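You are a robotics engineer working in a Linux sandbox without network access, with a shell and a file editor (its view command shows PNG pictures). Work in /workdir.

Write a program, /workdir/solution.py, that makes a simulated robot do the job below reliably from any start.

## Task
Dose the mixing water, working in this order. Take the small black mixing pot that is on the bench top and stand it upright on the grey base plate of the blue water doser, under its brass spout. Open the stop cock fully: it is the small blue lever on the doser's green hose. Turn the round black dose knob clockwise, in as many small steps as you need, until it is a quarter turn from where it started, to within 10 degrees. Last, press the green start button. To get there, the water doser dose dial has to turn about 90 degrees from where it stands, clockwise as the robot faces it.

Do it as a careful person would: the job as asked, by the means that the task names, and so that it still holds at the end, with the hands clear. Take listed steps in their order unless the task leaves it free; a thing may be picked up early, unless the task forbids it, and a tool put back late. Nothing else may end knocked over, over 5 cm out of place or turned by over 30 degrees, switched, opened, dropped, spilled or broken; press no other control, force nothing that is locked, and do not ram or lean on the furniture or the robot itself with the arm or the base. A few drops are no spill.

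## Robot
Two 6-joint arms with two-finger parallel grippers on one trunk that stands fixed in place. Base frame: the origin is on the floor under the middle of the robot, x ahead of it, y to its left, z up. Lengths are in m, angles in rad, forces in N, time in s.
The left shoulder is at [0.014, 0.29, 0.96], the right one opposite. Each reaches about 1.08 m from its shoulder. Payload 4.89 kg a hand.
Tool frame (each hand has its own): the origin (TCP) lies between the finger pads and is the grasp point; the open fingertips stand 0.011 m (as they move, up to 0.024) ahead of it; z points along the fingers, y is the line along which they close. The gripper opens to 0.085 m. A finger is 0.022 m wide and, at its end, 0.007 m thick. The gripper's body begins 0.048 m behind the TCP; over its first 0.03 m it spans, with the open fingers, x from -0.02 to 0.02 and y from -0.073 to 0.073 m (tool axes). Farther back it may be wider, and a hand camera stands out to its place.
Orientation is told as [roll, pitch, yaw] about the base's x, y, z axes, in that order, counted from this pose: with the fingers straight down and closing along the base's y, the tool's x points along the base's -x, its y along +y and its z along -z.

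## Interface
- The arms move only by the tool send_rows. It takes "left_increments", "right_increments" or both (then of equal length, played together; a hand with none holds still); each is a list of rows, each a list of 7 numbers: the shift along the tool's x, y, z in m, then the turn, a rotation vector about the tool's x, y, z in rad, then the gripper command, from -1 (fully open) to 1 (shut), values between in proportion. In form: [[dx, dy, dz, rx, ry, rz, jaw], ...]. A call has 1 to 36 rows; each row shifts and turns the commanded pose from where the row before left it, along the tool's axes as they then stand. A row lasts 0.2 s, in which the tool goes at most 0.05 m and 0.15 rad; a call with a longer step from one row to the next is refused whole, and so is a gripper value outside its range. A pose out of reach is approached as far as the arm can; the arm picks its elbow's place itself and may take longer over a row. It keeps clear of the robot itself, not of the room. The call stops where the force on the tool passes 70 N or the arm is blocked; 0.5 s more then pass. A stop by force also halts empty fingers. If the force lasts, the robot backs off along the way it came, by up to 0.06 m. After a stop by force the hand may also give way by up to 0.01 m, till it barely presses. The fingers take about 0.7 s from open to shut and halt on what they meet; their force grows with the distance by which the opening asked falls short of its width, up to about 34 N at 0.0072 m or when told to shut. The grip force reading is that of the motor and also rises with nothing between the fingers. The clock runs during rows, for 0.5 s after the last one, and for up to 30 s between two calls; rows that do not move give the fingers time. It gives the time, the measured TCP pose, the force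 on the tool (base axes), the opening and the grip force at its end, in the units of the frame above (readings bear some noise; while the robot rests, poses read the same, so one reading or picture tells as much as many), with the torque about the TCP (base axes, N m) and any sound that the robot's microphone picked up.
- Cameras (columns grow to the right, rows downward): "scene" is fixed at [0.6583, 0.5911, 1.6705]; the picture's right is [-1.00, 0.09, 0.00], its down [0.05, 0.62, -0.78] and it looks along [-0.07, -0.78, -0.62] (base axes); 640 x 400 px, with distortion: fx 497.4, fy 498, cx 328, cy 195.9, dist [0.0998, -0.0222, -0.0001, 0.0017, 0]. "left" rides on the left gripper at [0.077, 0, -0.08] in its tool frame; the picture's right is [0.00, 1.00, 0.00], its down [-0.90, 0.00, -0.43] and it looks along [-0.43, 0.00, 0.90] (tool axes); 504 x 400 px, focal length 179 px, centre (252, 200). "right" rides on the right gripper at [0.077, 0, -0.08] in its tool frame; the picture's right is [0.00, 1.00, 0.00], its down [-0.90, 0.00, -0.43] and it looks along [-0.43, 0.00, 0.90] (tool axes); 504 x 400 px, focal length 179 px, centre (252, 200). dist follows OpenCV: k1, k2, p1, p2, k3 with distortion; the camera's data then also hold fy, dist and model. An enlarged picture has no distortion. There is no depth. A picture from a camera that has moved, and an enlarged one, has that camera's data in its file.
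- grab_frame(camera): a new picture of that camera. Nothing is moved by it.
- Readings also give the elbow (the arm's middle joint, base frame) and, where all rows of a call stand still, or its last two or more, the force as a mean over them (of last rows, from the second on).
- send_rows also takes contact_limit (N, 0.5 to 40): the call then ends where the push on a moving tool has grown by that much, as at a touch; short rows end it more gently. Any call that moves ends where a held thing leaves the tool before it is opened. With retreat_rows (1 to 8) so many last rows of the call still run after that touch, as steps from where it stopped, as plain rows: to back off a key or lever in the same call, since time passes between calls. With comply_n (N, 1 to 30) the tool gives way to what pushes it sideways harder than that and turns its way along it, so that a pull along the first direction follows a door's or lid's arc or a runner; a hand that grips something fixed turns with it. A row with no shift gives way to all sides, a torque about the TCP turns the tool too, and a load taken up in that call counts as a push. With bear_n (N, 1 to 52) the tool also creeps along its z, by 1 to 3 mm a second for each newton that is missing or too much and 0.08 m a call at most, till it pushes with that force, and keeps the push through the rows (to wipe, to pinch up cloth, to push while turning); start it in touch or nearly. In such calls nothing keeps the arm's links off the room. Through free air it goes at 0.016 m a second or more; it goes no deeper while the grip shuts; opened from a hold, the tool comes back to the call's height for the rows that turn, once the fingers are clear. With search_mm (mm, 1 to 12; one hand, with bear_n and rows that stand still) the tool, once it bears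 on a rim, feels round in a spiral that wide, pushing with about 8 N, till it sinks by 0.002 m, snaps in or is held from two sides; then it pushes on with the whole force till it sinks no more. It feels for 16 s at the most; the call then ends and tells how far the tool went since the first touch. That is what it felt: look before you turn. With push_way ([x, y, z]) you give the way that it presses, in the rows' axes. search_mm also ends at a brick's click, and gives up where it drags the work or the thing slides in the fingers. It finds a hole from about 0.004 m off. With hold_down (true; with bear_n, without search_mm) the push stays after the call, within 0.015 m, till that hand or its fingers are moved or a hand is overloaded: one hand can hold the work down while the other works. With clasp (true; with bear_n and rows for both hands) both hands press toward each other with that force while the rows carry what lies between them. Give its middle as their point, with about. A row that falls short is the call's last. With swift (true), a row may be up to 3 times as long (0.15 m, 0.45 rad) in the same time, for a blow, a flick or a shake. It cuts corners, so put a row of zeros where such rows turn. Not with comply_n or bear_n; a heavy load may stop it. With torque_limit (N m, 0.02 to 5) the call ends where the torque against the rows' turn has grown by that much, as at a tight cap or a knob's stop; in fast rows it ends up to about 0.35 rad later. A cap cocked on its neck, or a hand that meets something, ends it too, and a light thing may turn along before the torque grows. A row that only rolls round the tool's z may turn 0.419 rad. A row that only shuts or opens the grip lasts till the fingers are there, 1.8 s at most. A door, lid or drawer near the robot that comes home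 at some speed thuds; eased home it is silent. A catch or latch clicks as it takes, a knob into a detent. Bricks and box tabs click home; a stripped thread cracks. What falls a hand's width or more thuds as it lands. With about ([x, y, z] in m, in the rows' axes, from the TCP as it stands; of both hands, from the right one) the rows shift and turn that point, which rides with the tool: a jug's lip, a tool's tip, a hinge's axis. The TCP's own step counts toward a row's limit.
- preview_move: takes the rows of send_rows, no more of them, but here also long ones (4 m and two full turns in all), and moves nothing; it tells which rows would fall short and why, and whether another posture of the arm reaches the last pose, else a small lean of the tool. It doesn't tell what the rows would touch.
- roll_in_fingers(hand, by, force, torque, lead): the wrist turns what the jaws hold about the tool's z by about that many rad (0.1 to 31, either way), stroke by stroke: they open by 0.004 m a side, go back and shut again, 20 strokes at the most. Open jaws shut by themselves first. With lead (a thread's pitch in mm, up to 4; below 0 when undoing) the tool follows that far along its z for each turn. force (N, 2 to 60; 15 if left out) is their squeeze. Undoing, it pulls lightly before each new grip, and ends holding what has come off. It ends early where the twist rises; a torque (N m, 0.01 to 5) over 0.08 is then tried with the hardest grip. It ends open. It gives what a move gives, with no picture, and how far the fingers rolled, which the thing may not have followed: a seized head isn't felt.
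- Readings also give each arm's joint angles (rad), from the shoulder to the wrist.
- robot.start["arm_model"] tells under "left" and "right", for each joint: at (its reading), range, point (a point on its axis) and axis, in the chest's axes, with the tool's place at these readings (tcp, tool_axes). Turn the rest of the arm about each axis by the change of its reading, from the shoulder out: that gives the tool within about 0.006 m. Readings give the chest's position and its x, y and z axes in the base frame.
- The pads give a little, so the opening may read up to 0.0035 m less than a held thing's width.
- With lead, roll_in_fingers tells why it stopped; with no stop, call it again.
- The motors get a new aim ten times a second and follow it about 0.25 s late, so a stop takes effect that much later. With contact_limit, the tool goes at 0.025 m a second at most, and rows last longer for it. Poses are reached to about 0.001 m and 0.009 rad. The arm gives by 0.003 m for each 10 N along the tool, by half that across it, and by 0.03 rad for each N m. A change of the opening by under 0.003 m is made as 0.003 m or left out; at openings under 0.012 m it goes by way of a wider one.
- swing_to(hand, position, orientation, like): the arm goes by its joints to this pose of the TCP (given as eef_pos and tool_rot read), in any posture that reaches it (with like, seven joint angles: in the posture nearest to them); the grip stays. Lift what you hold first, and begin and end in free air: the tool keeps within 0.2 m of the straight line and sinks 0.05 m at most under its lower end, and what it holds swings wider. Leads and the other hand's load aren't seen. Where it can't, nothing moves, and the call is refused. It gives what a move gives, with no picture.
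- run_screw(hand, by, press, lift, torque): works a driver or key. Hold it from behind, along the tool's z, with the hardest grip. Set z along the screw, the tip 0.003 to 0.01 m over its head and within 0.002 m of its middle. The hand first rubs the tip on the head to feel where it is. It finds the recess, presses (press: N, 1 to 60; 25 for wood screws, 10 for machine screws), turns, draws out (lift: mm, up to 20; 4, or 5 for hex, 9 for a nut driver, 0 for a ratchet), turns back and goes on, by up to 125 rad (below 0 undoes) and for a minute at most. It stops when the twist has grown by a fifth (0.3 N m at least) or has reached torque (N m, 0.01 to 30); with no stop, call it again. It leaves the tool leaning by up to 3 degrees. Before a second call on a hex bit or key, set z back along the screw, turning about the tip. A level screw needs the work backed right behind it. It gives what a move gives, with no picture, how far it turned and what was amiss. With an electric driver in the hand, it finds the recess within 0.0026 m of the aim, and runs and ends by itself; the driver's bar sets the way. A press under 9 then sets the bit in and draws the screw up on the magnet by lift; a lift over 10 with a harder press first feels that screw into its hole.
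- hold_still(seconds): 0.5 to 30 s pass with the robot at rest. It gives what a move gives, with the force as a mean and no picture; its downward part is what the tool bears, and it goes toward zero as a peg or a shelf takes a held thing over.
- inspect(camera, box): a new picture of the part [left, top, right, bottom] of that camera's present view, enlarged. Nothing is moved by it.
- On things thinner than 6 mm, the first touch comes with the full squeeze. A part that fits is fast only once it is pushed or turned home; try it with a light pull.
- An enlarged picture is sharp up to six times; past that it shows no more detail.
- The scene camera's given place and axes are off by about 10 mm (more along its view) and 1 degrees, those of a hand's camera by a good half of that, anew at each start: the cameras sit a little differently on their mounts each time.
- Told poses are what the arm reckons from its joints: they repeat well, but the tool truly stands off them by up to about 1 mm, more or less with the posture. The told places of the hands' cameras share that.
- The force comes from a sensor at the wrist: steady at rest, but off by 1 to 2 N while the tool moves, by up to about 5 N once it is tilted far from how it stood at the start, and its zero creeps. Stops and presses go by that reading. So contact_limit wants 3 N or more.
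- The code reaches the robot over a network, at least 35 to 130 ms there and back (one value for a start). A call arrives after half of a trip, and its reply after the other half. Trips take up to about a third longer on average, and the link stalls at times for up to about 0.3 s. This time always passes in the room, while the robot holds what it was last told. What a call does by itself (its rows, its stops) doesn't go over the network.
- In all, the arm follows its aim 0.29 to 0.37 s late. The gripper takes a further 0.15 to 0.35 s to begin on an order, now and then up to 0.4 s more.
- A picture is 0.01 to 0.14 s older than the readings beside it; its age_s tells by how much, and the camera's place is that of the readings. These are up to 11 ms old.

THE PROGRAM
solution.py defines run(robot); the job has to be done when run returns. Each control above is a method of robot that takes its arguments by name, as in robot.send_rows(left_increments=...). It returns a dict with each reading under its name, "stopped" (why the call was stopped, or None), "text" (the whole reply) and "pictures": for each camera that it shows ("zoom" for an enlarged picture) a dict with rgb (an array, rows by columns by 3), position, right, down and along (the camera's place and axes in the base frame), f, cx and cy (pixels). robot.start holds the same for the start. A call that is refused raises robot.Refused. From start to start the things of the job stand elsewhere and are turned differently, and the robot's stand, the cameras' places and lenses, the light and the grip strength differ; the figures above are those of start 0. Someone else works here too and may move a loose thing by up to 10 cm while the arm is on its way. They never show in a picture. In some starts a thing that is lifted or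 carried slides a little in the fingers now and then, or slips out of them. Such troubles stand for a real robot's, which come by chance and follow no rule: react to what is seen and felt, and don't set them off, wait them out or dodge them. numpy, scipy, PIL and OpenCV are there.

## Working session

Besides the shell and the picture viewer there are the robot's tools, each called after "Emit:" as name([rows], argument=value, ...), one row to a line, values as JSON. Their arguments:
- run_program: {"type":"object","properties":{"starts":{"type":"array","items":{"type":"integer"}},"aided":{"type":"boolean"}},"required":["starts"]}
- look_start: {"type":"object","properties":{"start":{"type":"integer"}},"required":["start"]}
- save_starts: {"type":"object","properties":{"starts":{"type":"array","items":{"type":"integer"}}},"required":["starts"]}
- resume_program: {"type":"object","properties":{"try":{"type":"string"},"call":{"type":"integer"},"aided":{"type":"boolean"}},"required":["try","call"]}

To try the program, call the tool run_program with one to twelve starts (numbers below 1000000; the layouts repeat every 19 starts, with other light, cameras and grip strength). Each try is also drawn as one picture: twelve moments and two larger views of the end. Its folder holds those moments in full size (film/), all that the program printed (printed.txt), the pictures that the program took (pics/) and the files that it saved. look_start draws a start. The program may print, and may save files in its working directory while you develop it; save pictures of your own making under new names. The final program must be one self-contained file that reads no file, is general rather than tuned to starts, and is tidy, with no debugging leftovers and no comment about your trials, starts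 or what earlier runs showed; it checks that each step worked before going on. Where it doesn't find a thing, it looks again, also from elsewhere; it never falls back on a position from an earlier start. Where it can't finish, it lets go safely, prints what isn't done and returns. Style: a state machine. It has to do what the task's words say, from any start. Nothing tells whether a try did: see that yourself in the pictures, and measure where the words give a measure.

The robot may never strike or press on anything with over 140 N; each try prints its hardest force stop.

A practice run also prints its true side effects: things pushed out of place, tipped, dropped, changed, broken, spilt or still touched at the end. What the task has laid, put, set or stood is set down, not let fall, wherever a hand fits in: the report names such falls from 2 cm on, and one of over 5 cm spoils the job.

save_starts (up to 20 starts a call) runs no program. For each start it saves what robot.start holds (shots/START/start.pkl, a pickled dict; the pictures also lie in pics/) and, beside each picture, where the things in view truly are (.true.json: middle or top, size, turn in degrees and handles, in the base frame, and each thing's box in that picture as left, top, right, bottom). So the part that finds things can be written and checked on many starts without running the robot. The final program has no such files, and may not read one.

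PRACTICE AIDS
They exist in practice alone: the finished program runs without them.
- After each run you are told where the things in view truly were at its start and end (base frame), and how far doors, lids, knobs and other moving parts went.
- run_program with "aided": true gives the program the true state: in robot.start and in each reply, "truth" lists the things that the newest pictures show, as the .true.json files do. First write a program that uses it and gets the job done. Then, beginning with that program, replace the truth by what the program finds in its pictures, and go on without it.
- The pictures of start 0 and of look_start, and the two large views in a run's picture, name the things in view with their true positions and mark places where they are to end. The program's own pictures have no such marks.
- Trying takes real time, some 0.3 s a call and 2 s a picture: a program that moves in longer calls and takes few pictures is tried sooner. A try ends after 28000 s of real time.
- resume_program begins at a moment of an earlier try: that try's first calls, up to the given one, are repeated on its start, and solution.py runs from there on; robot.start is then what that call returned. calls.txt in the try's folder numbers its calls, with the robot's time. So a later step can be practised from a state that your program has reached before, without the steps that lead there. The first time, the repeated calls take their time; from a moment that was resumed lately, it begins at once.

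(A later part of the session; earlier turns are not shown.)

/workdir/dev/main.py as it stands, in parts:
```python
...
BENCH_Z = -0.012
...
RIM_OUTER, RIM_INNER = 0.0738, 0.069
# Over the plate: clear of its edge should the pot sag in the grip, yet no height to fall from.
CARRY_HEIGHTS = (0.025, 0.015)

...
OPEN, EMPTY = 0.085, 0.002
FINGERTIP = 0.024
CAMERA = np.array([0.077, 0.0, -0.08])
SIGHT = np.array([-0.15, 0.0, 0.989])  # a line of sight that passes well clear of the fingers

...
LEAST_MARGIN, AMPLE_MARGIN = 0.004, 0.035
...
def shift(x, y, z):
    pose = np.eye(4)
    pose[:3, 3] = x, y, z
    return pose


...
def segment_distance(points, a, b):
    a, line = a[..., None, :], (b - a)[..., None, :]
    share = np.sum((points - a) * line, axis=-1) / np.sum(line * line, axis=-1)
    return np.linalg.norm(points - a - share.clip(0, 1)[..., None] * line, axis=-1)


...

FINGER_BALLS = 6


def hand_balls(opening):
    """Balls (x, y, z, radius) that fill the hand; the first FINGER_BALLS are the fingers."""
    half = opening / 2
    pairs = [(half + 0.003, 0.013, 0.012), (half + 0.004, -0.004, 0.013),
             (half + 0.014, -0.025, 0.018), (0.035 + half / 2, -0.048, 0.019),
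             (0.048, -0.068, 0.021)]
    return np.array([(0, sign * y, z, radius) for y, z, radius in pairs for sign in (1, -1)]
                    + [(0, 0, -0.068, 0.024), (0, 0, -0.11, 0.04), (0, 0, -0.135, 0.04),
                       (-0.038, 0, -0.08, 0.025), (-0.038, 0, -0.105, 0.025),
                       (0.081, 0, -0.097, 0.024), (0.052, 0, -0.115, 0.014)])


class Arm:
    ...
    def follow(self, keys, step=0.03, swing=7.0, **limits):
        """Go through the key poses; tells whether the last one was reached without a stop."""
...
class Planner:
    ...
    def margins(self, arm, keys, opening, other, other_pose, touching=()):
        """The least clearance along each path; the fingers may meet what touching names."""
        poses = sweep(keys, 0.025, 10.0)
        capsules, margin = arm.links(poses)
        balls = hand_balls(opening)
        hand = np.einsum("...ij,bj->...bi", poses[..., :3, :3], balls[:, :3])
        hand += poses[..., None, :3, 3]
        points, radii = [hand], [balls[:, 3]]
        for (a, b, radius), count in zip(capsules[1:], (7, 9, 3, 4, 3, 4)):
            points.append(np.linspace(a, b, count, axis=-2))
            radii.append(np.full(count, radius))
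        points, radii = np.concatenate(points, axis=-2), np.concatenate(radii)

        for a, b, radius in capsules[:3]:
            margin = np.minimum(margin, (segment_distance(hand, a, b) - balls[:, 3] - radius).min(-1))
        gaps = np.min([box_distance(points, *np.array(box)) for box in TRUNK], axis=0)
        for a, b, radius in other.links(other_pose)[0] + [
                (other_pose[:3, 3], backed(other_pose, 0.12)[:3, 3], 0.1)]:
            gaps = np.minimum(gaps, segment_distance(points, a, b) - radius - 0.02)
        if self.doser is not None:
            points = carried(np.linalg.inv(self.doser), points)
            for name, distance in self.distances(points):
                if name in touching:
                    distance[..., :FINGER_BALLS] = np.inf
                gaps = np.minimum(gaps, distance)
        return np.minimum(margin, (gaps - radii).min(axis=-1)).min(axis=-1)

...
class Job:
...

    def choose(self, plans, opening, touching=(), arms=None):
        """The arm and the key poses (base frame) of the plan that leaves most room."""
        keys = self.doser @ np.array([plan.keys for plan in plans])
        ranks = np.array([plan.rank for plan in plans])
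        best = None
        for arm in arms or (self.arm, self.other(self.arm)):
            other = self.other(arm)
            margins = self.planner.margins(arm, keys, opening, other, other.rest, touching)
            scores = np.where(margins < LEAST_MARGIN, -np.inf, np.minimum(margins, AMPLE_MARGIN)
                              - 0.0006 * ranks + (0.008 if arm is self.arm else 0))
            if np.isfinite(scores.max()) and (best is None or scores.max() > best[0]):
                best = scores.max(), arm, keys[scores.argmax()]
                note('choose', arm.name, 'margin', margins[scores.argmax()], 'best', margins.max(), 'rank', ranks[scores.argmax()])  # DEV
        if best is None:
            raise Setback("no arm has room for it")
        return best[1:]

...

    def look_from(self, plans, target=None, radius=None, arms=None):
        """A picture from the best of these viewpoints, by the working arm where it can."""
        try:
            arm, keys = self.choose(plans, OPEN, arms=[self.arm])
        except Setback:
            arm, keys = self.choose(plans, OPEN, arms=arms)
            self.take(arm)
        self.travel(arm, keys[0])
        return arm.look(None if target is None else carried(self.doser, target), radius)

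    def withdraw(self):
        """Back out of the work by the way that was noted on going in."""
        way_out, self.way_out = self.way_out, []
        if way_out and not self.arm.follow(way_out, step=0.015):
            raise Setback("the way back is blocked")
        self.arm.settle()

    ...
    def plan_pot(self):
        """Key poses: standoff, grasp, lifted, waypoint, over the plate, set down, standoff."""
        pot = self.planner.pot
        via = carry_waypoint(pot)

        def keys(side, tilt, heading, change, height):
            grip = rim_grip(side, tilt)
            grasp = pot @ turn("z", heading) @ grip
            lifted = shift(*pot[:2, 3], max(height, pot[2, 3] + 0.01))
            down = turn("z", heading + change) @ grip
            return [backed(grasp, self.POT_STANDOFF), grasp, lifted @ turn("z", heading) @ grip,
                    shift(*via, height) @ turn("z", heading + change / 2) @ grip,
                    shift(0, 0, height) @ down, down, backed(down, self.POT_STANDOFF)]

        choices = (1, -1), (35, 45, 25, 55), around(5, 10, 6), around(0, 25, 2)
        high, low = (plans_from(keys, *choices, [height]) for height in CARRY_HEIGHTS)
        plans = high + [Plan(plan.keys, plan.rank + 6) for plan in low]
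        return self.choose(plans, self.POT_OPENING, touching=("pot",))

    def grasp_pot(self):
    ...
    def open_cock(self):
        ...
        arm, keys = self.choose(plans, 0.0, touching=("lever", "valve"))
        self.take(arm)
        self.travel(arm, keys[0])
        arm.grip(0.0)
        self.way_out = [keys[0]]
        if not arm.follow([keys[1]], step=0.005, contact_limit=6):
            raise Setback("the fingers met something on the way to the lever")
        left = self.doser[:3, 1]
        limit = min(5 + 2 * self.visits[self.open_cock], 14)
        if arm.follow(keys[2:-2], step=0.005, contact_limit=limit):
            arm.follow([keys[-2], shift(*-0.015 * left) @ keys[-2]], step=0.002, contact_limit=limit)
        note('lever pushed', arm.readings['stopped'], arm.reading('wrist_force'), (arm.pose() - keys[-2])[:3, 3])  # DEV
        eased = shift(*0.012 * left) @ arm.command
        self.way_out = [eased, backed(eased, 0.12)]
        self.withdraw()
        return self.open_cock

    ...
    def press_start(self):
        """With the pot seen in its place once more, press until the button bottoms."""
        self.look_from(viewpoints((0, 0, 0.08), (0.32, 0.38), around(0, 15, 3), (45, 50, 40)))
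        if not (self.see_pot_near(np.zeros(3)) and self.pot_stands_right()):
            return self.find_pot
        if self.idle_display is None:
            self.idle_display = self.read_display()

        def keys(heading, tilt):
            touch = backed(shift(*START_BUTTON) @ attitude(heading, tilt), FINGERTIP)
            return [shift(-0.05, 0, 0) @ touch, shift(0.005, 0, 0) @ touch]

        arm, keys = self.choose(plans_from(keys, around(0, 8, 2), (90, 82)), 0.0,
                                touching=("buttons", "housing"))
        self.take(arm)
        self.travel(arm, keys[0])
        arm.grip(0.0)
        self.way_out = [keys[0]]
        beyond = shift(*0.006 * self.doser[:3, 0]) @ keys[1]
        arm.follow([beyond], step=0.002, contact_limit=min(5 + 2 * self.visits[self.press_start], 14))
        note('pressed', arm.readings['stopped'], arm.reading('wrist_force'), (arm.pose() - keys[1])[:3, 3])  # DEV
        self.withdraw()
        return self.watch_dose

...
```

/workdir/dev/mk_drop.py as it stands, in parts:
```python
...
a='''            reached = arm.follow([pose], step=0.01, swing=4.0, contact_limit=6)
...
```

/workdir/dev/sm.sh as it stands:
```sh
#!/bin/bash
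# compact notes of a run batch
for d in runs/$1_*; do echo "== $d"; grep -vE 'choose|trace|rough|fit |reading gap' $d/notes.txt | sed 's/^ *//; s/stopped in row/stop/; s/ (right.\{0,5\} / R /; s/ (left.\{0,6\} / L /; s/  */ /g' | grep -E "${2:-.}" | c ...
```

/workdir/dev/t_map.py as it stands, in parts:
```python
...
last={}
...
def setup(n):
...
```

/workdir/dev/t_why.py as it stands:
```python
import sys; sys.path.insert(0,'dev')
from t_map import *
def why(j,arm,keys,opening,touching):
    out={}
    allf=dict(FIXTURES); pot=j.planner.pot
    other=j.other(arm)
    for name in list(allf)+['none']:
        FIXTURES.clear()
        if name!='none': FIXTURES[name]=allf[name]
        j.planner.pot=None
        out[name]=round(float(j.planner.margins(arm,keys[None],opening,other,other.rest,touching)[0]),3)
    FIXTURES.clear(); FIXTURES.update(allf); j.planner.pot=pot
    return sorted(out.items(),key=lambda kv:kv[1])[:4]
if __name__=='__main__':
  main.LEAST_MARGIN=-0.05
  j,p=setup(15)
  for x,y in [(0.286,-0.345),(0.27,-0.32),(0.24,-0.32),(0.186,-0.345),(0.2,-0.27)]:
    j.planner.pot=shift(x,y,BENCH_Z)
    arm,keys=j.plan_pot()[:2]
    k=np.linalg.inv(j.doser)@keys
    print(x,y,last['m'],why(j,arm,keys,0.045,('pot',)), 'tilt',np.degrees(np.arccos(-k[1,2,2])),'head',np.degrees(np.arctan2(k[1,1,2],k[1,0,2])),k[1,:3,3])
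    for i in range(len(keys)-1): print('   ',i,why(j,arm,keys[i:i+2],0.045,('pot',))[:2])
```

```bash
cd /workdir; cp dev/main.py solution.py; bash dev/sm.sh 013 'DROP|after drop|^pot \[|lost' ; echo; grep -vE 'trace|reading|fit' runs/013_start15/notes.txt | cut -c1-120 | sed -n 6,32p
```

```text
== runs/013_start0
pot [-0.0037 -0.2967 -0.011 ] tilt 0.3245
DROP 0.06 [-0.0004 -0.0583]
after drop 0.004
pot [-0.0037 -0.0701 -0. ] tilt 0.2059
pot [-0.0007 0.0001 0.0005] tilt 0.5691
== runs/013_start1
pot [-0.0869 -0.2834 -0.0112] tilt 0.3515
DROP 0.06 [-0.018 -0.0599]
after drop 0.0057
pot [-0.0205 -0.0665 0.0008] tilt 0.3491
pot [-0.0034 -0.0006 0.0004] tilt 0.4528
== runs/013_start11
pot [ 0.0449 -0.2641 -0.0101] tilt 0.7219
pot lost 0.08
pot [-0.0218 -0.2334 -0.0118] tilt 0.3297
DROP 0.18 [-0.0178 -0.1799]
after drop 0.0044
pot [-0.0129 -0.1738 -0.0058] tilt 6.509
pot [-0.0019 -0.0023 -0.0008] tilt 0.3876
== runs/013_start12
pot [ 0.0854 -0.3336 -0.0106] tilt 1.6202
DROP 0.155 [ 0.0398 -0.1543]
after drop 0.006
pot [ 0.0409 -0.1493 -0.0022] tilt 8.7283
pot [0.0017 0.003 0.0002] tilt 0.2518
== runs/013_start15
pot [ 0.1917 -0.3457 -0.017 ] tilt 1.4805
pot lost 0.058
pot [ 0.2844 -0.3355 -0.0155] tilt 0.9084
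pot [ 0.2798 -0.3362 -0.0128] tilt 0.8443
DROP 0.24 [ 0.0898 -0.2388]
after drop 0.0
pot [ 0.0953 -0.232 -0.0117] tilt 0.3256
pot [-0.0018 0.0008 -0.0008] tilt 0.173
== runs/013_start2
pot [-0.0031 -0.3104 -0.0132] tilt 0.2169
DROP 0.06 [-0.0003 -0.0598]
after drop 0.0053
pot [ 0.0035 -0.065 -0.0003] tilt 0.281
pot [ 0.0057 -0.0006 0.0005] tilt 0.386
== runs/013_start3
pot [-0.1593 -0.2176 -0.0104] tilt 0.017
DROP 0.24 [-0.1591 -0.2173]
after drop 0.0
pot [-0.162 -0.2146 -0.0118] tilt 0.4397
pot [-0.0017 -0.0003 0.0008] tilt 0.4343
== runs/013_start8
pot [-0.1055 -0.3539 -0.0114] tilt 0.4064
DROP 0.24 [-0.0713 -0.2395]
after drop 0.0
pot [-0.0727 -0.2367 -0.0113] tilt 0.6453
pot [-0.0023 0.0004 0.0009] tilt 0.5269

    choose right margin 0.095 best 0.095 rank 0
    pot [ 0.1917 -0.3457 -0.017 ] tilt 1.4805
    choose right margin 0.0072 best 0.0089 rank 3
    pot close 0.08 [ 0.1824 -0.344  -0.0122] tilt 0.4773
    choose right margin 0.0072 best 0.0089 rank 3
    pot close 0.08 [ 0.1822 -0.344  -0.0124] tilt 0.5248
    pot lost 0.058
    choose right margin 0.0833 best 0.095 rank 0
    pot [ 0.2844 -0.3355 -0.0155] tilt 0.9084
    choose right margin 0.0513 best 0.0939 rank 0
    pot [ 0.2798 -0.3362 -0.0128] tilt 0.8443
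    choose right margin 0.0075 best 0.0089 rank 12
    detour 2 0.5934 0.03
    pot close 0.08 [ 0.278  -0.3352 -0.0125] tilt 0.5793
    pot close 0.058 [ 0.2781 -0.3355 -0.013 ] tilt 0.492
    pot close 0.0 [ 0.2794 -0.3358 -0.0138] tilt 0.3395
    gripped 0.0071 [-2.9, -1.9, 1.0]
    carry height 0.025
    carry True None 0.0071 [-2.2, -2.3, -1.6] [0.17, -0.22, 0.25] 94.7
    carry True None 0.0071 [-1.5, -2.0, -1.4] [0.12, -0.11, 0.22] 101.5
    DROP 0.24 [ 0.0898 -0.2388]
    after drop 0.0
    choose right margin 0.095 best 0.095 rank 0
    pot [ 0.0953 -0.232  -0.0117] tilt 0.3256
    choose right margin 0.0089 best 0.0089 rank 5
    pot close 0.08 [ 0.0929 -0.2326 -0.0128] tilt 0.3263
    pot close 0.058 [ 0.0933 -0.2323 -0.0134] tilt 0.3136
```

```bash
cd /workdir; cat > dev/t_corner.py <<'EOF'
import sys; sys.path.insert(0,'dev')
from t_why import *
main.LEAST_MARGIN=-0.05
j,p=setup(15)
for x,y in [(0.286,-0.345),(0.2844,-0.3355),(0.28,-0.32),(0.27,-0.37),(0.26,-0.31)]:
    j.planner.pot=shift(x,y,BENCH_Z)
    arm,keys=j.plan_pot()[:2]
    k=np.linalg.inv(j.doser)@keys
    print(x,y,np.round(last['m'][3],4),np.round(last['m'][5],4),last['m'][7], 'tilt',np.degrees(np.arccos(-k[1,2,2])).round(),'head',np.degrees(np.arctan2(k[1,1,2],k[1,0,2])).round(),k[1,:3,3].round(3))
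    print('   ',[(i,why(j,arm,keys[i:i+2],0.045,('pot',))[0]) for i in range(len(keys)-1)])
EOF
OMP_NUM_THREADS=1 python dev/t_corner.py; OMP_NUM_THREADS=1 python dev/t_map.py 15
```

```text
0.286 -0.345 0.0055 0.0055 11 tilt 36.0 head -34.0 [ 0.236 -0.39   0.082]
15 [0.78 0.  ] [ 0.186 -0.345]   7r   8r   8r   7r   7r   7r   .    .    .    5r   .    .    8r   8r   .    .    .  49Traceback (most recent call last):
  File "/workdir/dev/t_corner.py", line 10, in <module>
    print('   ',[(i,why(j,arm,keys[i:i+2],0.045,('pot',))[0]) for i in range(len(keys)-1)])
                    ~~~^^^^^^^^^^^^^^^^^^^^^^^^^^^^^^^^^^
  File "/workdir/dev/t_why.py", line 11, in why
    out[name]=round(float(j.planner.margins(arm,keys[None],opening,other,other.rest,touching)[0]),3)
                          ~~~~~~~~~~~~~~~~~^^^^^^^^^^^^^^^^^^^^^^^^^^^^^^^^^^^^^^^^^^^^^^^^^^
  File "/workdir/dev/main.py", line 622, in margins
    for name, distance in self.distances(points):
                          ~~~~~~~~~~~~~~^^^^^^^^
  File "/workdir/dev/main.py", line 632, in distances
    yield "pot", box_distance(points, *np.array(FIXTURES["bench"])) - POT_HEIGHT
                                                ~~~~~~~~^^^^^^^^^
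KeyError: 'bench'
```

```bash
cd /workdir; sed -i 's/j.planner.pot=None/j.planner.pot=shift(5,5,0)/' dev/t_why.py; OMP_NUM_THREADS=1 python dev/t_corner.py 2>&1 | sed 's/np.float64//g'
```

```text
0.286 -0.345 0.0055 0.0055 11 tilt 36.0 head -34.0 [ 0.236 -0.39   0.082]
    [(0, ('mixer dial', 0.005)), (1, ('mixer dial', 0.005)), (2, ('mixer dial', 0.006)), (3, ('housing', 0.006)), (4, ('spout', 0.026)), (5, ('spout', 0.039))]
0.2844 -0.3355 0.0058 0.0058 11 tilt 36.0 head -34.0 [ 0.234 -0.381  0.082]
    [(0, ('mixer dial', 0.006)), (1, ('mixer dial', 0.006)), (2, ('mixer paddle', 0.015)), (3, ('housing', 0.006)), (4, ('spout', 0.026)), (5, ('spout', 0.039))]
0.28 -0.32 0.0082 0.0089 14 tilt 36.0 head -44.0 [ 0.223 -0.356  0.082]
    [(0, ('mixer dial', 0.009)), (1, ('mixer dial', 0.009)), (2, ('mixer dial', 0.009)), (3, ('housing', 0.008)), (4, ('housing', 0.026)), (5, ('housing', 0.039))]
0.27 -0.37 0.0013 0.0013 2 tilt 45.0 head -2.0 [ 0.26  -0.303  0.081]
    [(0, ('socket', 0.001)), (1, ('socket', 0.001)), (2, ('socket', 0.001)), (3, ('spout', 0.004)), (4, ('spout', 0.038)), (5, ('spout', 0.052))]
0.26 -0.31 0.0082 0.0089 14 tilt 36.0 head -44.0 [ 0.203 -0.346  0.082]
    [(0, ('mixer dial', 0.024)), (1, ('mixer dial', 0.024)), (2, ('mixer dial', 0.009)), (3, ('housing', 0.008)), (4, ('housing', 0.026)), (5, ('housing', 0.039))]
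```

```bash
cd /workdir; python - <<'EOF'
p='dev/main.py'; s=open(p).read()
def rep(a,b,n=1):
    global s
    assert s.count(a)==n,(a,s.count(a))
    s=s.replace(a,b)
rep('''# Over the plate: clear of its edge should the pot sag in the grip, yet no height to fall from.
''','''# Heights over the plate at which it is carried, best first: a pot that sags in the grip still
# clears the plate's edge, and one that slips out does not fall far.
''')
rep("    def choose(self, plans, opening, touching=(), arms=None):","    def choose(self, plans, opening, touching=(), arms=None, least=LEAST_MARGIN):")
rep('''            scores = np.where(margins < LEAST_MARGIN, -np.inf, np.minimum(margins, AMPLE_MARGIN)
''','''            scores = np.where(margins < least, -np.inf, np.minimum(margins, AMPLE_MARGIN)
''')
rep('''        return self.choose(plans, self.POT_OPENING, touching=("pot",))
''','''        least = LEAST_MARGIN if self.visits[self.grasp_pot] < 4 else 0.0
        return self.choose(plans, self.POT_OPENING, touching=("pot",), least=least)
''')
rep('''            margin = np.minimum(margin, (segment_distance(hand, a, b) - balls[:, 3] - radius).min(-1))
''','''            gaps = segment_distance(hand, a, b) - balls[:, 3] - radius
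            margin = np.minimum(margin, gaps.min(axis=-1))
''')
rep('''            arm.follow([keys[-2], shift(*-0.015 * left) @ keys[-2]], step=0.002, contact_limit=limit)
''','''            beyond = shift(*-0.015 * left) @ keys[-2]
            arm.follow([keys[-2], beyond], step=0.002, contact_limit=limit)
''')
rep('''        arm.follow([beyond], step=0.002, contact_limit=min(5 + 2 * self.visits[self.press_start], 14))
''','''        arm.follow([beyond], step=0.002, contact_limit=self.push_limit(self.press_start))
''')
rep('''        limit = min(5 + 2 * self.visits[self.open_cock], 14)
''','''        limit = self.push_limit(self.open_cock)
''')
rep('''    def withdraw(self):
''','''    def push_limit(self, state):
        """The force (N) at which a push on a control ends: a little firmer each time round."""
        return min(5 + 2 * self.visits[state], 14)

    def withdraw(self):
''')
rep('''    def look_from(self, plans, target=None, radius=None, arms=None):''','''    def look_from(self, plans, target=None, radius=None):''')
rep('''            arm, keys = self.choose(plans, OPEN, arms=arms)
''','''            arm, keys = self.choose(plans, OPEN)
''')
rep('''FINGER_BALLS = 6


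def hand_balls''','''def hand_balls''')
rep('''FINGERTIP = 0.024
''','''FINGERTIP = 0.024
FINGER_BALLS = 6
''')
open(p,'w').write(s)
EOF
cat > dev/final.sh <<'EOF'
#!/bin/bash
cd /workdir
python - <<'PY'
s=''.join(l for l in open('dev/main.py') if '# DEV' not in l).rstrip()+'\n'
open('solution.py','w').write(s)
PY
awk 'length>100{print FILENAME": "FNR": "length}' solution.py
python -m pyflakes solution.py 2>&1 | head; python -m pycodestyle --max-line-length=100 solution.py 2>&1 | head
python -c "import solution" && wc -l solution.py
EOF
bash dev/final.sh; grep -n "look_from(" dev/main.py; cat runs/01[012]_*/notes.txt | grep 'reading gap' | awk '{print $3}' | sort -n | awk '{a[NR]=$1} END{for(i=1;i<=NR;i++) if(i==1||i==NR||(a[i]<1.1&&a[i+1]>=1.1)||(a[i]>=1.1&&a[i-1]<1.1)) print i,a[i]}'
```

```text
python3.13: No module named pyflakes
python3.13: No module named pycodestyle
1118 solution.py
777:    def look_from(self, plans, target=None, radius=None):
903:                view = self.look_from(viewpoints((x, y, 0.06), (0.45, 0.39, 0.33),
996:            view = self.look_from(viewpoints(middle, (0.28, 0.34, 0.4), around(heading, 10, 2),
1043:            view = self.look_from(viewpoints(KNOB_TOP, (0.2, 0.25), around(heading, 8, 2),
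1088:        view = self.look_from(viewpoints(middle, (0.24, 0.28), around(0, 10, 3), (75, 65)),
1094:        self.look_from(viewpoints((0, 0, 0.08), (0.32, 0.38), around(0, 15, 3), (45, 50, 40)))
1 0.0162
34 0.316
35 2.2762
85 2.5536
```

```bash
cd /workdir; for d in runs/01[012]_*; do grep 'reading gap' $d/notes.txt | awk '{printf "%s ",$3}'; echo; done | column -c 200; grep -h -E 'lever -|knob -?[0-9]' runs/01[012]_*/notes.txt | awk '{print $1, int($2/2)*2}' | sort | uniq -c | column -c 160
```

```text
bash: column: command not found
bash: column: command not found
```

```bash
cd /workdir; python - <<'EOF'
import ast,re,collections
s=open('solution.py').read(); t=ast.parse(s)
words=collections.Counter(re.findall(r'[A-Za-z_]\w*',s))
names=set()
for n in ast.walk(t):
    if isinstance(n,(ast.FunctionDef,ast.ClassDef)): names.add(n.name)
    if isinstance(n,ast.Name) and isinstance(n.ctx,ast.Store): names.add(n.id)
    if isinstance(n,ast.Attribute) and isinstance(n.ctx,ast.Store): names.add(n.attr)
    if isinstance(n,ast.alias): names.add((n.asname or n.name).split('.')[0])
print([n for n in names if words[n]<2])
for f in ast.walk(t):
    if isinstance(f,ast.FunctionDef):
        st={n.id for n in ast.walk(f) if isinstance(n,ast.Name) and isinstance(n.ctx,ast.Store)}|{a.arg for a in f.args.args}
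        ld={n.id for n in ast.walk(f) if isinstance(n,ast.Name) and isinstance(n.ctx,ast.Load)}
        if st-ld-{'_'}: print(f.name,st-ld)
EOF
grep -nE 'note\(|DEV|open\(|print\(' solution.py; tail -22 solution.py
```

```text
[]
720:                print(f"{state.__name__}: {setback}")
1112:            print(f"finish: {setback}")
1114:        print("Not done: " + "; ".join(undone) if undone else "The water is dosed.")
        for _ in range(20):
            self.robot.hold_still(seconds=3)
            face, before = self.read_display(), face
            if same_reading(face, before):
                break
        if same_reading(face, self.idle_display):
            return self.press_start if self.visits[self.watch_dose] < 3 else None
        self.done.add(self.STEPS[3])
        return None

    def finish(self):
        try:
            self.let_go()
            self.park(self.arm)
        except (Setback, self.robot.Refused) as setback:
            print(f"finish: {setback}")
        undone = [step for step in self.STEPS if step not in self.done]
        print("Not done: " + "; ".join(undone) if undone else "The water is dosed.")


def run(robot):
    Job(robot).run()
```

Emit:
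run_program(starts=[3001,3002,3003,3004,3005,3006,3007,3008,3009,3010,3011,3012])

```text
start 3001: the program ran to its end; ended at 190 s after 105 calls; force stops 0; side effects: none; picture: runs/014_start3001/film.png
truly, at the start (base frame, m): mixing pot middle [0.696, -0.233, 0.915], turned -144.0 degrees; doser stand top [0.78, 0.1, 0.872], turned 180.0 degrees; water doser stop cock middle [0.828, 0.298, 1.09], turned to 0.0 degrees (shut 0.0, open 90.0); water doser dose dial middle [0.737, 0.168, 1.2], turned to 0.0 degrees (shut 0.0, open 120.0); water doser start button middle [0.74, 0.075, 1.17], slid to -0.0 (shut 0.0, open 0.005); water doser stop button middle [0.74, 0.02, 1.17], slid to -0.0 (shut 0.0, open 0.005)
truly, at the end (base frame, m): mixing pot middle [0.779, 0.1, 0.927], turned -121.0 degrees; water doser stop cock middle [0.828, 0.27, 1.061], turned to 90.0 degrees (shut 0.0, open 90.0); water doser dose dial middle [0.737, 0.168, 1.2], turned to 88.4 degrees (shut 0.0, open 120.0); water doser start button middle [0.74, 0.075, 1.17], slid to -0.0 (shut 0.0, open 0.005)
truly, parts that move: water doser stop cock turns from 0 (shut) to 90 (open) degrees: 0 at the start, 0 to 90 on the way, 90 at the end; water doser dose dial turns from 0 (shut) to 120 (open) degrees: 0 at the start, 0 to 88.4 on the way, 88.4 at the end; water doser start button slides from 0 (shut) to 5 (open) mm: -0 at the start, -0 to 4.5 on the way, -0 at the end; water doser stop button slides from 0 (shut) to 5 (open) mm: -0 at the start, -0 to -0 on the way, -0 at the end; water doser motor valve turns from 0 (shut) to 90 (open) degrees: 0 at the start, 0 to 89.5 on the way, -0 at the end; plaster mixer paddle turns from 0 (shut) to 360 (open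) degrees: 0 at the start, 0 to 0 on the way, 0 at the end; plaster mixer head slides from 0 (shut) to 155 (open) mm: 0 at the start, 0 to 0 on the way, 0 at the end; plaster mixer speed dial turns from 0 (shut) to 90 (open) degrees: 0 at the start, 0 to 0 on the way, 0 at the end
The water is dosed.

start 3002: the program ran to its end; ended at 197 s after 110 calls; force stops 0; side effects: none; picture: runs/014_start3002/film.png
truly, at the start (base frame, m): mixing pot middle [0.828, -0.346, 0.915], turned 53.0 degrees; doser stand top [0.83, -0.05, 0.872], turned 180.0 degrees; water doser stop cock middle [0.878, 0.148, 1.09], turned to 0.0 degrees (shut 0.0, open 90.0); water doser dose dial middle [0.787, 0.018, 1.2], turned to 0.0 degrees (shut 0.0, open 120.0); water doser start button middle [0.79, -0.075, 1.17], slid to -0.0 (shut 0.0, open 0.005)
truly, at the end (base frame, m): mixing pot middle [0.83, -0.051, 0.927], turned 76.0 degrees; water doser stop cock middle [0.878, 0.12, 1.061], turned to 90.0 degrees (shut 0.0, open 90.0); water doser dose dial middle [0.787, 0.018, 1.2], turned to 91.4 degrees (shut 0.0, open 120.0); water doser start button middle [0.79, -0.075, 1.17], slid to -0.0 (shut 0.0, open 0.005)
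truly, parts that move: water doser stop cock turns from 0 (shut) to 90 (open) degrees: 0 at the start, 0 to 90 on the way, 90 at the end; water doser dose dial turns from 0 (shut) to 120 (open) degrees: 0 at the start, 0 to 91.4 on the way, 91.4 at the end; water doser start button slides from 0 (shut) to 5 (open) mm: -0 at the start, -0 to 4.6 on the way, -0 at the end; water doser stop button slides from 0 (shut) to 5 (open) mm: -0 at the start, -0 to -0 on the way, -0 at the end; water doser motor valve turns from 0 (shut) to 90 (open) degrees: 0 at the start, 0 to 89.5 on the way, -0 at the end; plaster mixer paddle turns from 0 (shut) to 360 (open) degrees: 0 at the start, 0 to 0 on the way, 0 at the end; plaster mixer head slides from 0 (shut) to 155 (open) mm: 0 at the start, 0 to 0 on the way, 0 at the end; plaster mixer speed dial turns from 0 (shut) to 90 (open) degrees: 0 at the start, 0 to 0 on the way, 0 at the end
The water is dosed.

start 3003: the program ran to its end; ended at 207 s after 115 calls; force stops 0; side effects: none; picture: runs/014_start3003/film.png
truly, at the start (base frame, m): mixing pot middle [0.695, -0.183, 0.915], turned 6.0 degrees; doser stand top [0.78, 0.1, 0.872], turned 180.0 degrees; water doser stop cock middle [0.828, 0.298, 1.09], turned to 0.0 degrees (shut 0.0, open 90.0); water doser dose dial middle [0.737, 0.168, 1.2], turned to 0.0 degrees (shut 0.0, open 120.0); water doser start button middle [0.74, 0.075, 1.17], slid to -0.0 (shut 0.0, open 0.005); water doser stop button middle [0.74, 0.02, 1.17], slid to -0.0 (shut 0.0, open 0.005)
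truly, at the end (base frame, m): mixing pot middle [0.782, 0.101, 0.927], turned 32.0 degrees; water doser stop cock middle [0.828, 0.27, 1.061], turned to 90.0 degrees (shut 0.0, open 90.0); water doser dose dial middle [0.737, 0.168, 1.2], turned to 89.8 degrees (shut 0.0, open 120.0); water doser start button middle [0.74, 0.075, 1.17], slid to -0.0 (shut 0.0, open 0.005)
truly, parts that move: water doser stop cock turns from 0 (shut) to 90 (open) degrees: 0 at the start, 0 to 90 on the way, 90 at the end; water doser dose dial turns from 0 (shut) to 120 (open) degrees: 0 at the start, 0 to 89.8 on the way, 89.8 at the end; water doser start button slides from 0 (shut) to 5 (open) mm: -0 at the start, -0 to 4.5 on the way, -0 at the end; water doser stop button slides from 0 (shut) to 5 (open) mm: -0 at the start, -0 to -0 on the way, -0 at the end; water doser motor valve turns from 0 (shut) to 90 (open) degrees: 0 at the start, 0 to 89.5 on the way, -0 at the end; plaster mixer paddle turns from 0 (shut) to 360 (open) degrees: 0 at the start, 0 to 0 on the way, 0 at the end; plaster mixer head slides from 0 (shut) to 155 (open) mm: 0 at the start, 0 to 0 on the way, 0 at the end; plaster mixer speed dial turns from 0 (shut) to 90 (open) degrees: 0 at the start, 0 to 0 on the way, 0 at the end
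The water is dosed.

start 3004: the program ran to its end; ended at 203 s after 115 calls; force stops 0; side effects: none; picture: runs/014_start3004/film.png
truly, at the start (base frame, m): mixing pot middle [0.774, -0.259, 0.915], turned -35.0 degrees; doser stand top [0.78, 0.05, 0.872], turned 180.0 degrees; water doser stop cock middle [0.828, 0.248, 1.09], turned to 0.0 degrees (shut 0.0, open 90.0); water doser dose dial middle [0.737, 0.118, 1.2], turned to 0.0 degrees (shut 0.0, open 120.0); water doser start button middle [0.74, 0.025, 1.17], slid to -0.0 (shut 0.0, open 0.005); water doser stop button middle [0.74, -0.03, 1.17], slid to -0.0 (shut 0.0, open 0.005)
truly, at the end (base frame, m): mixing pot middle [0.781, 0.049, 0.927], turned -85.0 degrees; water doser stop cock middle [0.828, 0.22, 1.061], turned to 90.0 degrees (shut 0.0, open 90.0); water doser dose dial middle [0.737, 0.118, 1.2], turned to 89.9 degrees (shut 0.0, open 120.0); water doser start button middle [0.74, 0.025, 1.17], slid to -0.0 (shut 0.0, open 0.005)
truly, parts that move: water doser stop cock turns from 0 (shut) to 90 (open) degrees: 0 at the start, 0 to 90 on the way, 90 at the end; water doser dose dial turns from 0 (shut) to 120 (open) degrees: 0 at the start, 0 to 89.9 on the way, 89.9 at the end; water doser start button slides from 0 (shut) to 5 (open) mm: -0 at the start, -0 to 4.5 on the way, -0 at the end; water doser stop button slides from 0 (shut) to 5 (open) mm: -0 at the start, -0 to -0 on the way, -0 at the end; water doser motor valve turns from 0 (shut) to 90 (open) degrees: 0 at the start, 0 to 89.5 on the way, -0 at the end; plaster mixer paddle turns from 0 (shut) to 360 (open) degrees: 0 at the start, 0 to 0 on the way, 0 at the end; plaster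 mixer head slides from 0 (shut) to 155 (open) mm: 0 at the start, 0 to 0 on the way, 0 at the end; plaster mixer speed dial turns from 0 (shut) to 90 (open) degrees: 0 at the start, 0 to 0 on the way, 0 at the end
The water is dosed.

start 3005: the program ran to its end; ended at 187 s after 105 calls; force stops 0; side effects: none; picture: runs/014_start3005/film.png
truly, at the start (base frame, m): mixing pot middle [0.623, -0.168, 0.915], turned 127.0 degrees; doser stand top [0.78, 0.05, 0.872], turned -180.0 degrees; water doser stop cock middle [0.828, 0.249, 1.09], turned to 0.0 degrees (shut 0.0, open 90.0); water doser dose dial middle [0.737, 0.118, 1.2], turned to 0.0 degrees (shut 0.0, open 120.0); water doser start button middle [0.74, 0.025, 1.17], slid to -0.0 (shut 0.0, open 0.005); water doser stop button middle [0.74, -0.03, 1.17], slid to -0.0 (shut 0.0, open 0.005)
truly, at the end (base frame, m): mixing pot middle [0.783, 0.051, 0.927], turned 152.0 degrees; water doser stop cock middle [0.828, 0.22, 1.061], turned to 90.0 degrees (shut 0.0, open 90.0); water doser dose dial middle [0.737, 0.118, 1.2], turned to 88.9 degrees (shut 0.0, open 120.0); water doser start button middle [0.74, 0.025, 1.17], slid to -0.0 (shut 0.0, open 0.005)
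truly, parts that move: water doser stop cock turns from 0 (shut) to 90 (open) degrees: 0 at the start, 0 to 90 on the way, 90 at the end; water doser dose dial turns from 0 (shut) to 120 (open) degrees: 0 at the start, 0 to 88.9 on the way, 88.9 at the end; water doser start button slides from 0 (shut) to 5 (open) mm: -0 at the start, -0 to 4.5 on the way, -0 at the end; water doser stop button slides from 0 (shut) to 5 (open) mm: -0 at the start, -0 to -0 on the way, -0 at the end; water doser motor valve turns from 0 (shut) to 90 (open) degrees: 0 at the start, 0 to 89.5 on the way, -0 at the end; plaster mixer paddle turns from 0 (shut) to 360 (open) degrees: 0 at the start, 0 to 0 on the way, 0 at the end; plaster mixer head slides from 0 (shut) to 155 (open) mm: 0 at the start, 0 to 0 on the way, 0 at the end; plaster mixer speed dial turns from 0 (shut) to 90 (open) degrees: 0 at the start, 0 to 0 on the way, 0 at the end
The water is dosed.

start 3006: the program ran to its end; ended at 187 s after 104 calls; force stops 0; side effects: none; picture: runs/014_start3006/film.png
truly, at the start (base frame, m): mixing pot middle [0.771, -0.144, 0.915], turned 124.0 degrees; doser stand top [0.78, 0.1, 0.872], turned 180.0 degrees; water doser stop cock middle [0.828, 0.298, 1.09], turned to 0.0 degrees (shut 0.0, open 90.0); water doser dose dial middle [0.737, 0.168, 1.2], turned to 0.0 degrees (shut 0.0, open 120.0); water doser start button middle [0.74, 0.075, 1.17], slid to -0.0 (shut 0.0, open 0.005); water doser stop button middle [0.74, 0.02, 1.17], slid to -0.0 (shut 0.0, open 0.005)
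truly, at the end (base frame, m): mixing pot middle [0.78, 0.098, 0.927], turned 148.0 degrees; water doser stop cock middle [0.828, 0.27, 1.061], turned to 90.0 degrees (shut 0.0, open 90.0); water doser dose dial middle [0.737, 0.168, 1.2], turned to 89.8 degrees (shut 0.0, open 120.0); water doser start button middle [0.74, 0.075, 1.17], slid to -0.0 (shut 0.0, open 0.005)
truly, parts that move: water doser stop cock turns from 0 (shut) to 90 (open) degrees: 0 at the start, 0 to 90 on the way, 90 at the end; water doser dose dial turns from 0 (shut) to 120 (open) degrees: 0 at the start, 0 to 89.8 on the way, 89.8 at the end; water doser start button slides from 0 (shut) to 5 (open) mm: -0 at the start, -0 to 4.5 on the way, -0 at the end; water doser stop button slides from 0 (shut) to 5 (open) mm: -0 at the start, -0 to -0 on the way, -0 at the end; water doser motor valve turns from 0 (shut) to 90 (open) degrees: 0 at the start, 0 to 89.5 on the way, -0 at the end; plaster mixer paddle turns from 0 (shut) to 360 (open) degrees: 0 at the start, 0 to 0 on the way, 0 at the end; plaster mixer head slides from 0 (shut) to 155 (open) mm: 0 at the start, 0 to 0 on the way, 0 at the end; plaster mixer speed dial turns from 0 (shut) to 90 (open) degrees: 0 at the start, 0 to 0 on the way, 0 at the end
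The water is dosed.

start 3007: the program ran to its end; ended at 217 s after 119 calls; force stops 0; side effects: none; picture: runs/014_start3007/film.png
truly, at the start (base frame, m): mixing pot middle [0.765, -0.246, 0.915], turned -84.0 degrees; doser stand top [0.83, 0.1, 0.872], turned 180.0 degrees; water doser stop cock middle [0.878, 0.298, 1.09], turned to 0.0 degrees (shut 0.0, open 90.0); water doser dose dial middle [0.787, 0.168, 1.2], turned to 0.0 degrees (shut 0.0, open 120.0); water doser start button middle [0.79, 0.075, 1.17], slid to -0.0 (shut 0.0, open 0.005); water doser stop button middle [0.79, 0.02, 1.17], slid to -0.0 (shut 0.0, open 0.005)
truly, at the end (base frame, m): mixing pot middle [0.831, 0.101, 0.927], turned -59.0 degrees; water doser stop cock middle [0.878, 0.27, 1.061], turned to 90.0 degrees (shut 0.0, open 90.0); water doser dose dial middle [0.787, 0.168, 1.2], turned to 91.0 degrees (shut 0.0, open 120.0); water doser start button middle [0.79, 0.075, 1.17], slid to -0.0 (shut 0.0, open 0.005)
truly, parts that move: water doser stop cock turns from 0 (shut) to 90 (open) degrees: 0 at the start, 0 to 90 on the way, 90 at the end; water doser dose dial turns from 0 (shut) to 120 (open) degrees: 0 at the start, 0 to 91 on the way, 91 at the end; water doser start button slides from 0 (shut) to 5 (open) mm: -0 at the start, -0 to 4.5 on the way, -0 at the end; water doser stop button slides from 0 (shut) to 5 (open) mm: -0 at the start, -0 to -0 on the way, -0 at the end; water doser motor valve turns from 0 (shut) to 90 (open) degrees: 0 at the start, 0 to 89.5 on the way, -0 at the end; plaster mixer paddle turns from 0 (shut) to 360 (open) degrees: 0 at the start, 0 to 0 on the way, 0 at the end; plaster mixer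 head slides from 0 (shut) to 155 (open) mm: 0 at the start, 0 to 0 on the way, 0 at the end; plaster mixer speed dial turns from 0 (shut) to 90 (open) degrees: 0 at the start, 0 to 0 on the way, 0 at the end
The water is dosed.

start 3008: the program ran to its end; ended at 190 s after 108 calls; force stops 0; side effects: none; picture: runs/014_start3008/film.png
truly, at the start (base frame, m): mixing pot middle [0.68, -0.235, 0.915], turned -36.0 degrees; doser stand top [0.83, 0.05, 0.872], turned 180.0 degrees; water doser stop cock middle [0.878, 0.248, 1.09], turned to 0.0 degrees (shut 0.0, open 90.0); water doser dose dial middle [0.787, 0.118, 1.2], turned to 0.0 degrees (shut 0.0, open 120.0); water doser start button middle [0.79, 0.025, 1.17], slid to -0.0 (shut 0.0, open 0.005); water doser stop button middle [0.79, -0.03, 1.17], slid to -0.0 (shut 0.0, open 0.005)
truly, at the end (base frame, m): mixing pot middle [0.832, 0.05, 0.927], turned -11.0 degrees; water doser stop cock middle [0.878, 0.22, 1.061], turned to 90.0 degrees (shut 0.0, open 90.0); water doser dose dial middle [0.787, 0.118, 1.2], turned to 90.6 degrees (shut 0.0, open 120.0); water doser start button middle [0.79, 0.025, 1.17], slid to -0.0 (shut 0.0, open 0.005)
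truly, parts that move: water doser stop cock turns from 0 (shut) to 90 (open) degrees: 0 at the start, 0 to 90 on the way, 90 at the end; water doser dose dial turns from 0 (shut) to 120 (open) degrees: 0 at the start, 0 to 90.6 on the way, 90.6 at the end; water doser start button slides from 0 (shut) to 5 (open) mm: -0 at the start, -0 to 4.5 on the way, -0 at the end; water doser stop button slides from 0 (shut) to 5 (open) mm: -0 at the start, -0 to -0 on the way, -0 at the end; water doser motor valve turns from 0 (shut) to 90 (open) degrees: 0 at the start, 0 to 89.5 on the way, -0 at the end; plaster mixer paddle turns from 0 (shut) to 360 (open) degrees: 0 at the start, 0 to 0 on the way, 0 at the end; plaster mixer head slides from 0 (shut) to 155 (open) mm: 0 at the start, 0 to 0 on the way, 0 at the end; plaster mixer speed dial turns from 0 (shut) to 90 (open) degrees: 0 at the start, 0 to 0 on the way, 0 at the end
The water is dosed.

start 3009: the program ran to its end; ended at 190 s after 105 calls; force stops 0; side effects: none; picture: runs/014_start3009/film.png
truly, at the start (base frame, m): mixing pot middle [0.764, -0.225, 0.915], turned -129.0 degrees; doser stand top [0.78, 0.0, 0.872], turned -180.0 degrees; water doser stop cock middle [0.828, 0.199, 1.09], turned to 0.0 degrees (shut 0.0, open 90.0); water doser dose dial middle [0.737, 0.068, 1.2], turned to 0.0 degrees (shut 0.0, open 120.0); water doser start button middle [0.74, -0.025, 1.17], slid to -0.0 (shut 0.0, open 0.005); water doser stop button middle [0.74, -0.08, 1.17], slid to -0.0 (shut 0.0, open 0.005)
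truly, at the end (base frame, m): mixing pot middle [0.78, 0.001, 0.927], turned -104.0 degrees; water doser stop cock middle [0.828, 0.17, 1.061], turned to 90.0 degrees (shut 0.0, open 90.0); water doser dose dial middle [0.737, 0.068, 1.2], turned to 89.6 degrees (shut 0.0, open 120.0); water doser start button middle [0.74, -0.025, 1.17], slid to -0.0 (shut 0.0, open 0.005)
truly, parts that move: water doser stop cock turns from 0 (shut) to 90 (open) degrees: 0 at the start, 0 to 90 on the way, 90 at the end; water doser dose dial turns from 0 (shut) to 120 (open) degrees: 0 at the start, 0 to 89.6 on the way, 89.6 at the end; water doser start button slides from 0 (shut) to 5 (open) mm: -0 at the start, -0 to 4.5 on the way, -0 at the end; water doser stop button slides from 0 (shut) to 5 (open) mm: -0 at the start, -0 to -0 on the way, -0 at the end; water doser motor valve turns from 0 (shut) to 90 (open) degrees: 0 at the start, 0 to 89.5 on the way, -0 at the end; plaster mixer paddle turns from 0 (shut) to 360 (open) degrees: 0 at the start, 0 to 0 on the way, 0 at the end; plaster mixer head slides from 0 (shut) to 155 (open) mm: 0 at the start, 0 to 0 on the way, 0 at the end; plaster mixer speed dial turns from 0 (shut) to 90 (open) degrees: 0 at the start, 0 to 0 on the way, 0 at the end
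The water is dosed.

start 3010: the program ran to its end; ended at 249 s after 138 calls; force stops 0; side effects: none; picture: runs/014_start3010/film.png
truly, at the start (base frame, m): mixing pot middle [0.827, -0.305, 0.915], turned -6.0 degrees; doser stand top [0.93, 0.05, 0.872], turned 180.0 degrees; water doser stop cock middle [0.978, 0.248, 1.09], turned to 0.0 degrees (shut 0.0, open 90.0); water doser dose dial middle [0.887, 0.118, 1.2], turned to 0.0 degrees (shut 0.0, open 120.0); water doser start button middle [0.89, 0.025, 1.17], slid to -0.0 (shut 0.0, open 0.005)
truly, at the end (base frame, m): mixing pot middle [0.93, 0.05, 0.927], turned 21.0 degrees; water doser stop cock middle [0.978, 0.22, 1.061], turned to 90.0 degrees (shut 0.0, open 90.0); water doser dose dial middle [0.887, 0.118, 1.2], turned to 91.8 degrees (shut 0.0, open 120.0); water doser start button middle [0.89, 0.025, 1.17], slid to -0.0 (shut 0.0, open 0.005)
truly, parts that move: water doser stop cock turns from 0 (shut) to 90 (open) degrees: 0 at the start, 0 to 90 on the way, 90 at the end; water doser dose dial turns from 0 (shut) to 120 (open) degrees: 0 at the start, 0 to 91.8 on the way, 91.8 at the end; water doser start button slides from 0 (shut) to 5 (open) mm: -0 at the start, -0 to 4.4 on the way, -0 at the end; water doser stop button slides from 0 (shut) to 5 (open) mm: -0 at the start, -0 to -0 on the way, -0 at the end; water doser motor valve turns from 0 (shut) to 90 (open) degrees: 0 at the start, 0 to 89.5 on the way, -0 at the end; plaster mixer paddle turns from 0 (shut) to 360 (open) degrees: 0 at the start, 0 to 0 on the way, 0 at the end; plaster mixer head slides from 0 (shut) to 155 (open) mm: 0 at the start, 0 to 0 on the way, 0 at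 the end; plaster mixer speed dial turns from 0 (shut) to 90 (open) degrees: 0 at the start, 0 to 0 on the way, 0 at the end
The water is dosed.

start 3011: the program ran to its end; ended at 190 s after 109 calls; force stops 0; side effects: none; picture: runs/014_start3011/film.png
truly, at the start (base frame, m): mixing pot middle [0.814, -0.164, 0.915], turned -153.0 degrees; doser stand top [0.78, 0.1, 0.872], turned 180.0 degrees; water doser stop cock middle [0.828, 0.298, 1.09], turned to 0.0 degrees (shut 0.0, open 90.0); water doser dose dial middle [0.737, 0.168, 1.2], turned to 0.0 degrees (shut 0.0, open 120.0); water doser start button middle [0.74, 0.075, 1.17], slid to -0.0 (shut 0.0, open 0.005); water doser stop button middle [0.74, 0.02, 1.17], slid to -0.0 (shut 0.0, open 0.005)
truly, at the end (base frame, m): mixing pot middle [0.78, 0.1, 0.927], turned 158.0 degrees; water doser stop cock middle [0.828, 0.27, 1.061], turned to 90.0 degrees (shut 0.0, open 90.0); water doser dose dial middle [0.737, 0.168, 1.2], turned to 91.2 degrees (shut 0.0, open 120.0); water doser start button middle [0.74, 0.075, 1.17], slid to -0.0 (shut 0.0, open 0.005)
truly, parts that move: water doser stop cock turns from 0 (shut) to 90 (open) degrees: 0 at the start, 0 to 90 on the way, 90 at the end; water doser dose dial turns from 0 (shut) to 120 (open) degrees: 0 at the start, 0 to 91.2 on the way, 91.2 at the end; water doser start button slides from 0 (shut) to 5 (open) mm: -0 at the start, -0 to 4.4 on the way, -0 at the end; water doser stop button slides from 0 (shut) to 5 (open) mm: -0 at the start, -0 to -0 on the way, -0 at the end; water doser motor valve turns from 0 (shut) to 90 (open) degrees: 0 at the start, 0 to 89.5 on the way, -0 at the end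; plaster mixer paddle turns from 0 (shut) to 360 (open) degrees: 0 at the start, 0 to 0 on the way, 0 at the end; plaster mixer head slides from 0 (shut) to 155 (open) mm: 0 at the start, 0 to 0 on the way, 0 at the end; plaster mixer speed dial turns from 0 (shut) to 90 (open) degrees: 0 at the start, 0 to 0 on the way, 0 at the end
The water is dosed.

start 3012: the program ran to its end; ended at 186 s after 104 calls; force stops 0; side effects: none; picture: runs/014_start3012/film.png
truly, at the start (base frame, m): mixing pot middle [0.682, -0.189, 0.915], turned -157.0 degrees; doser stand top [0.83, 0.05, 0.872], turned 180.0 degrees; water doser stop cock middle [0.878, 0.248, 1.09], turned to 0.0 degrees (shut 0.0, open 90.0); water doser dose dial middle [0.787, 0.118, 1.2], turned to 0.0 degrees (shut 0.0, open 120.0); water doser start button middle [0.79, 0.025, 1.17], slid to -0.0 (shut 0.0, open 0.005)
truly, at the end (base frame, m): mixing pot middle [0.835, 0.047, 0.927], turned -134.0 degrees; water doser stop cock middle [0.878, 0.22, 1.061], turned to 90.0 degrees (shut 0.0, open 90.0); water doser dose dial middle [0.787, 0.118, 1.2], turned to 89.4 degrees (shut 0.0, open 120.0); water doser start button middle [0.79, 0.025, 1.17], slid to -0.0 (shut 0.0, open 0.005)
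truly, parts that move: water doser stop cock turns from 0 (shut) to 90 (open) degrees: 0 at the start, 0 to 90 on the way, 90 at the end; water doser dose dial turns from 0 (shut) to 120 (open) degrees: 0 at the start, 0 to 89.4 on the way, 89.4 at the end; water doser start button slides from 0 (shut) to 5 (open) mm: -0 at the start, -0 to 4.5 on the way, -0 at the end; water doser stop button slides from 0 (shut) to 5 (open) mm: -0 at the start, -0 to -0 on the way, -0 at the end; water doser motor valve turns from 0 (shut) to 90 (open) degrees: 0 at the start, 0 to 89.5 on the way, -0 at the end; plaster mixer paddle turns from 0 (shut) to 360 (open) degrees: 0 at the start, 0 to 0 on the way, 0 at the end; plaster mixer head slides from 0 (shut) to 155 (open) mm: 0 at the start, 0 to 0 on the way, 0 at the end; plaster mixer speed dial turns from 0 (shut) to 90 (open) degrees: 0 at the start, 0 to 0 on the way, 0 at the end
The water is dosed.
```

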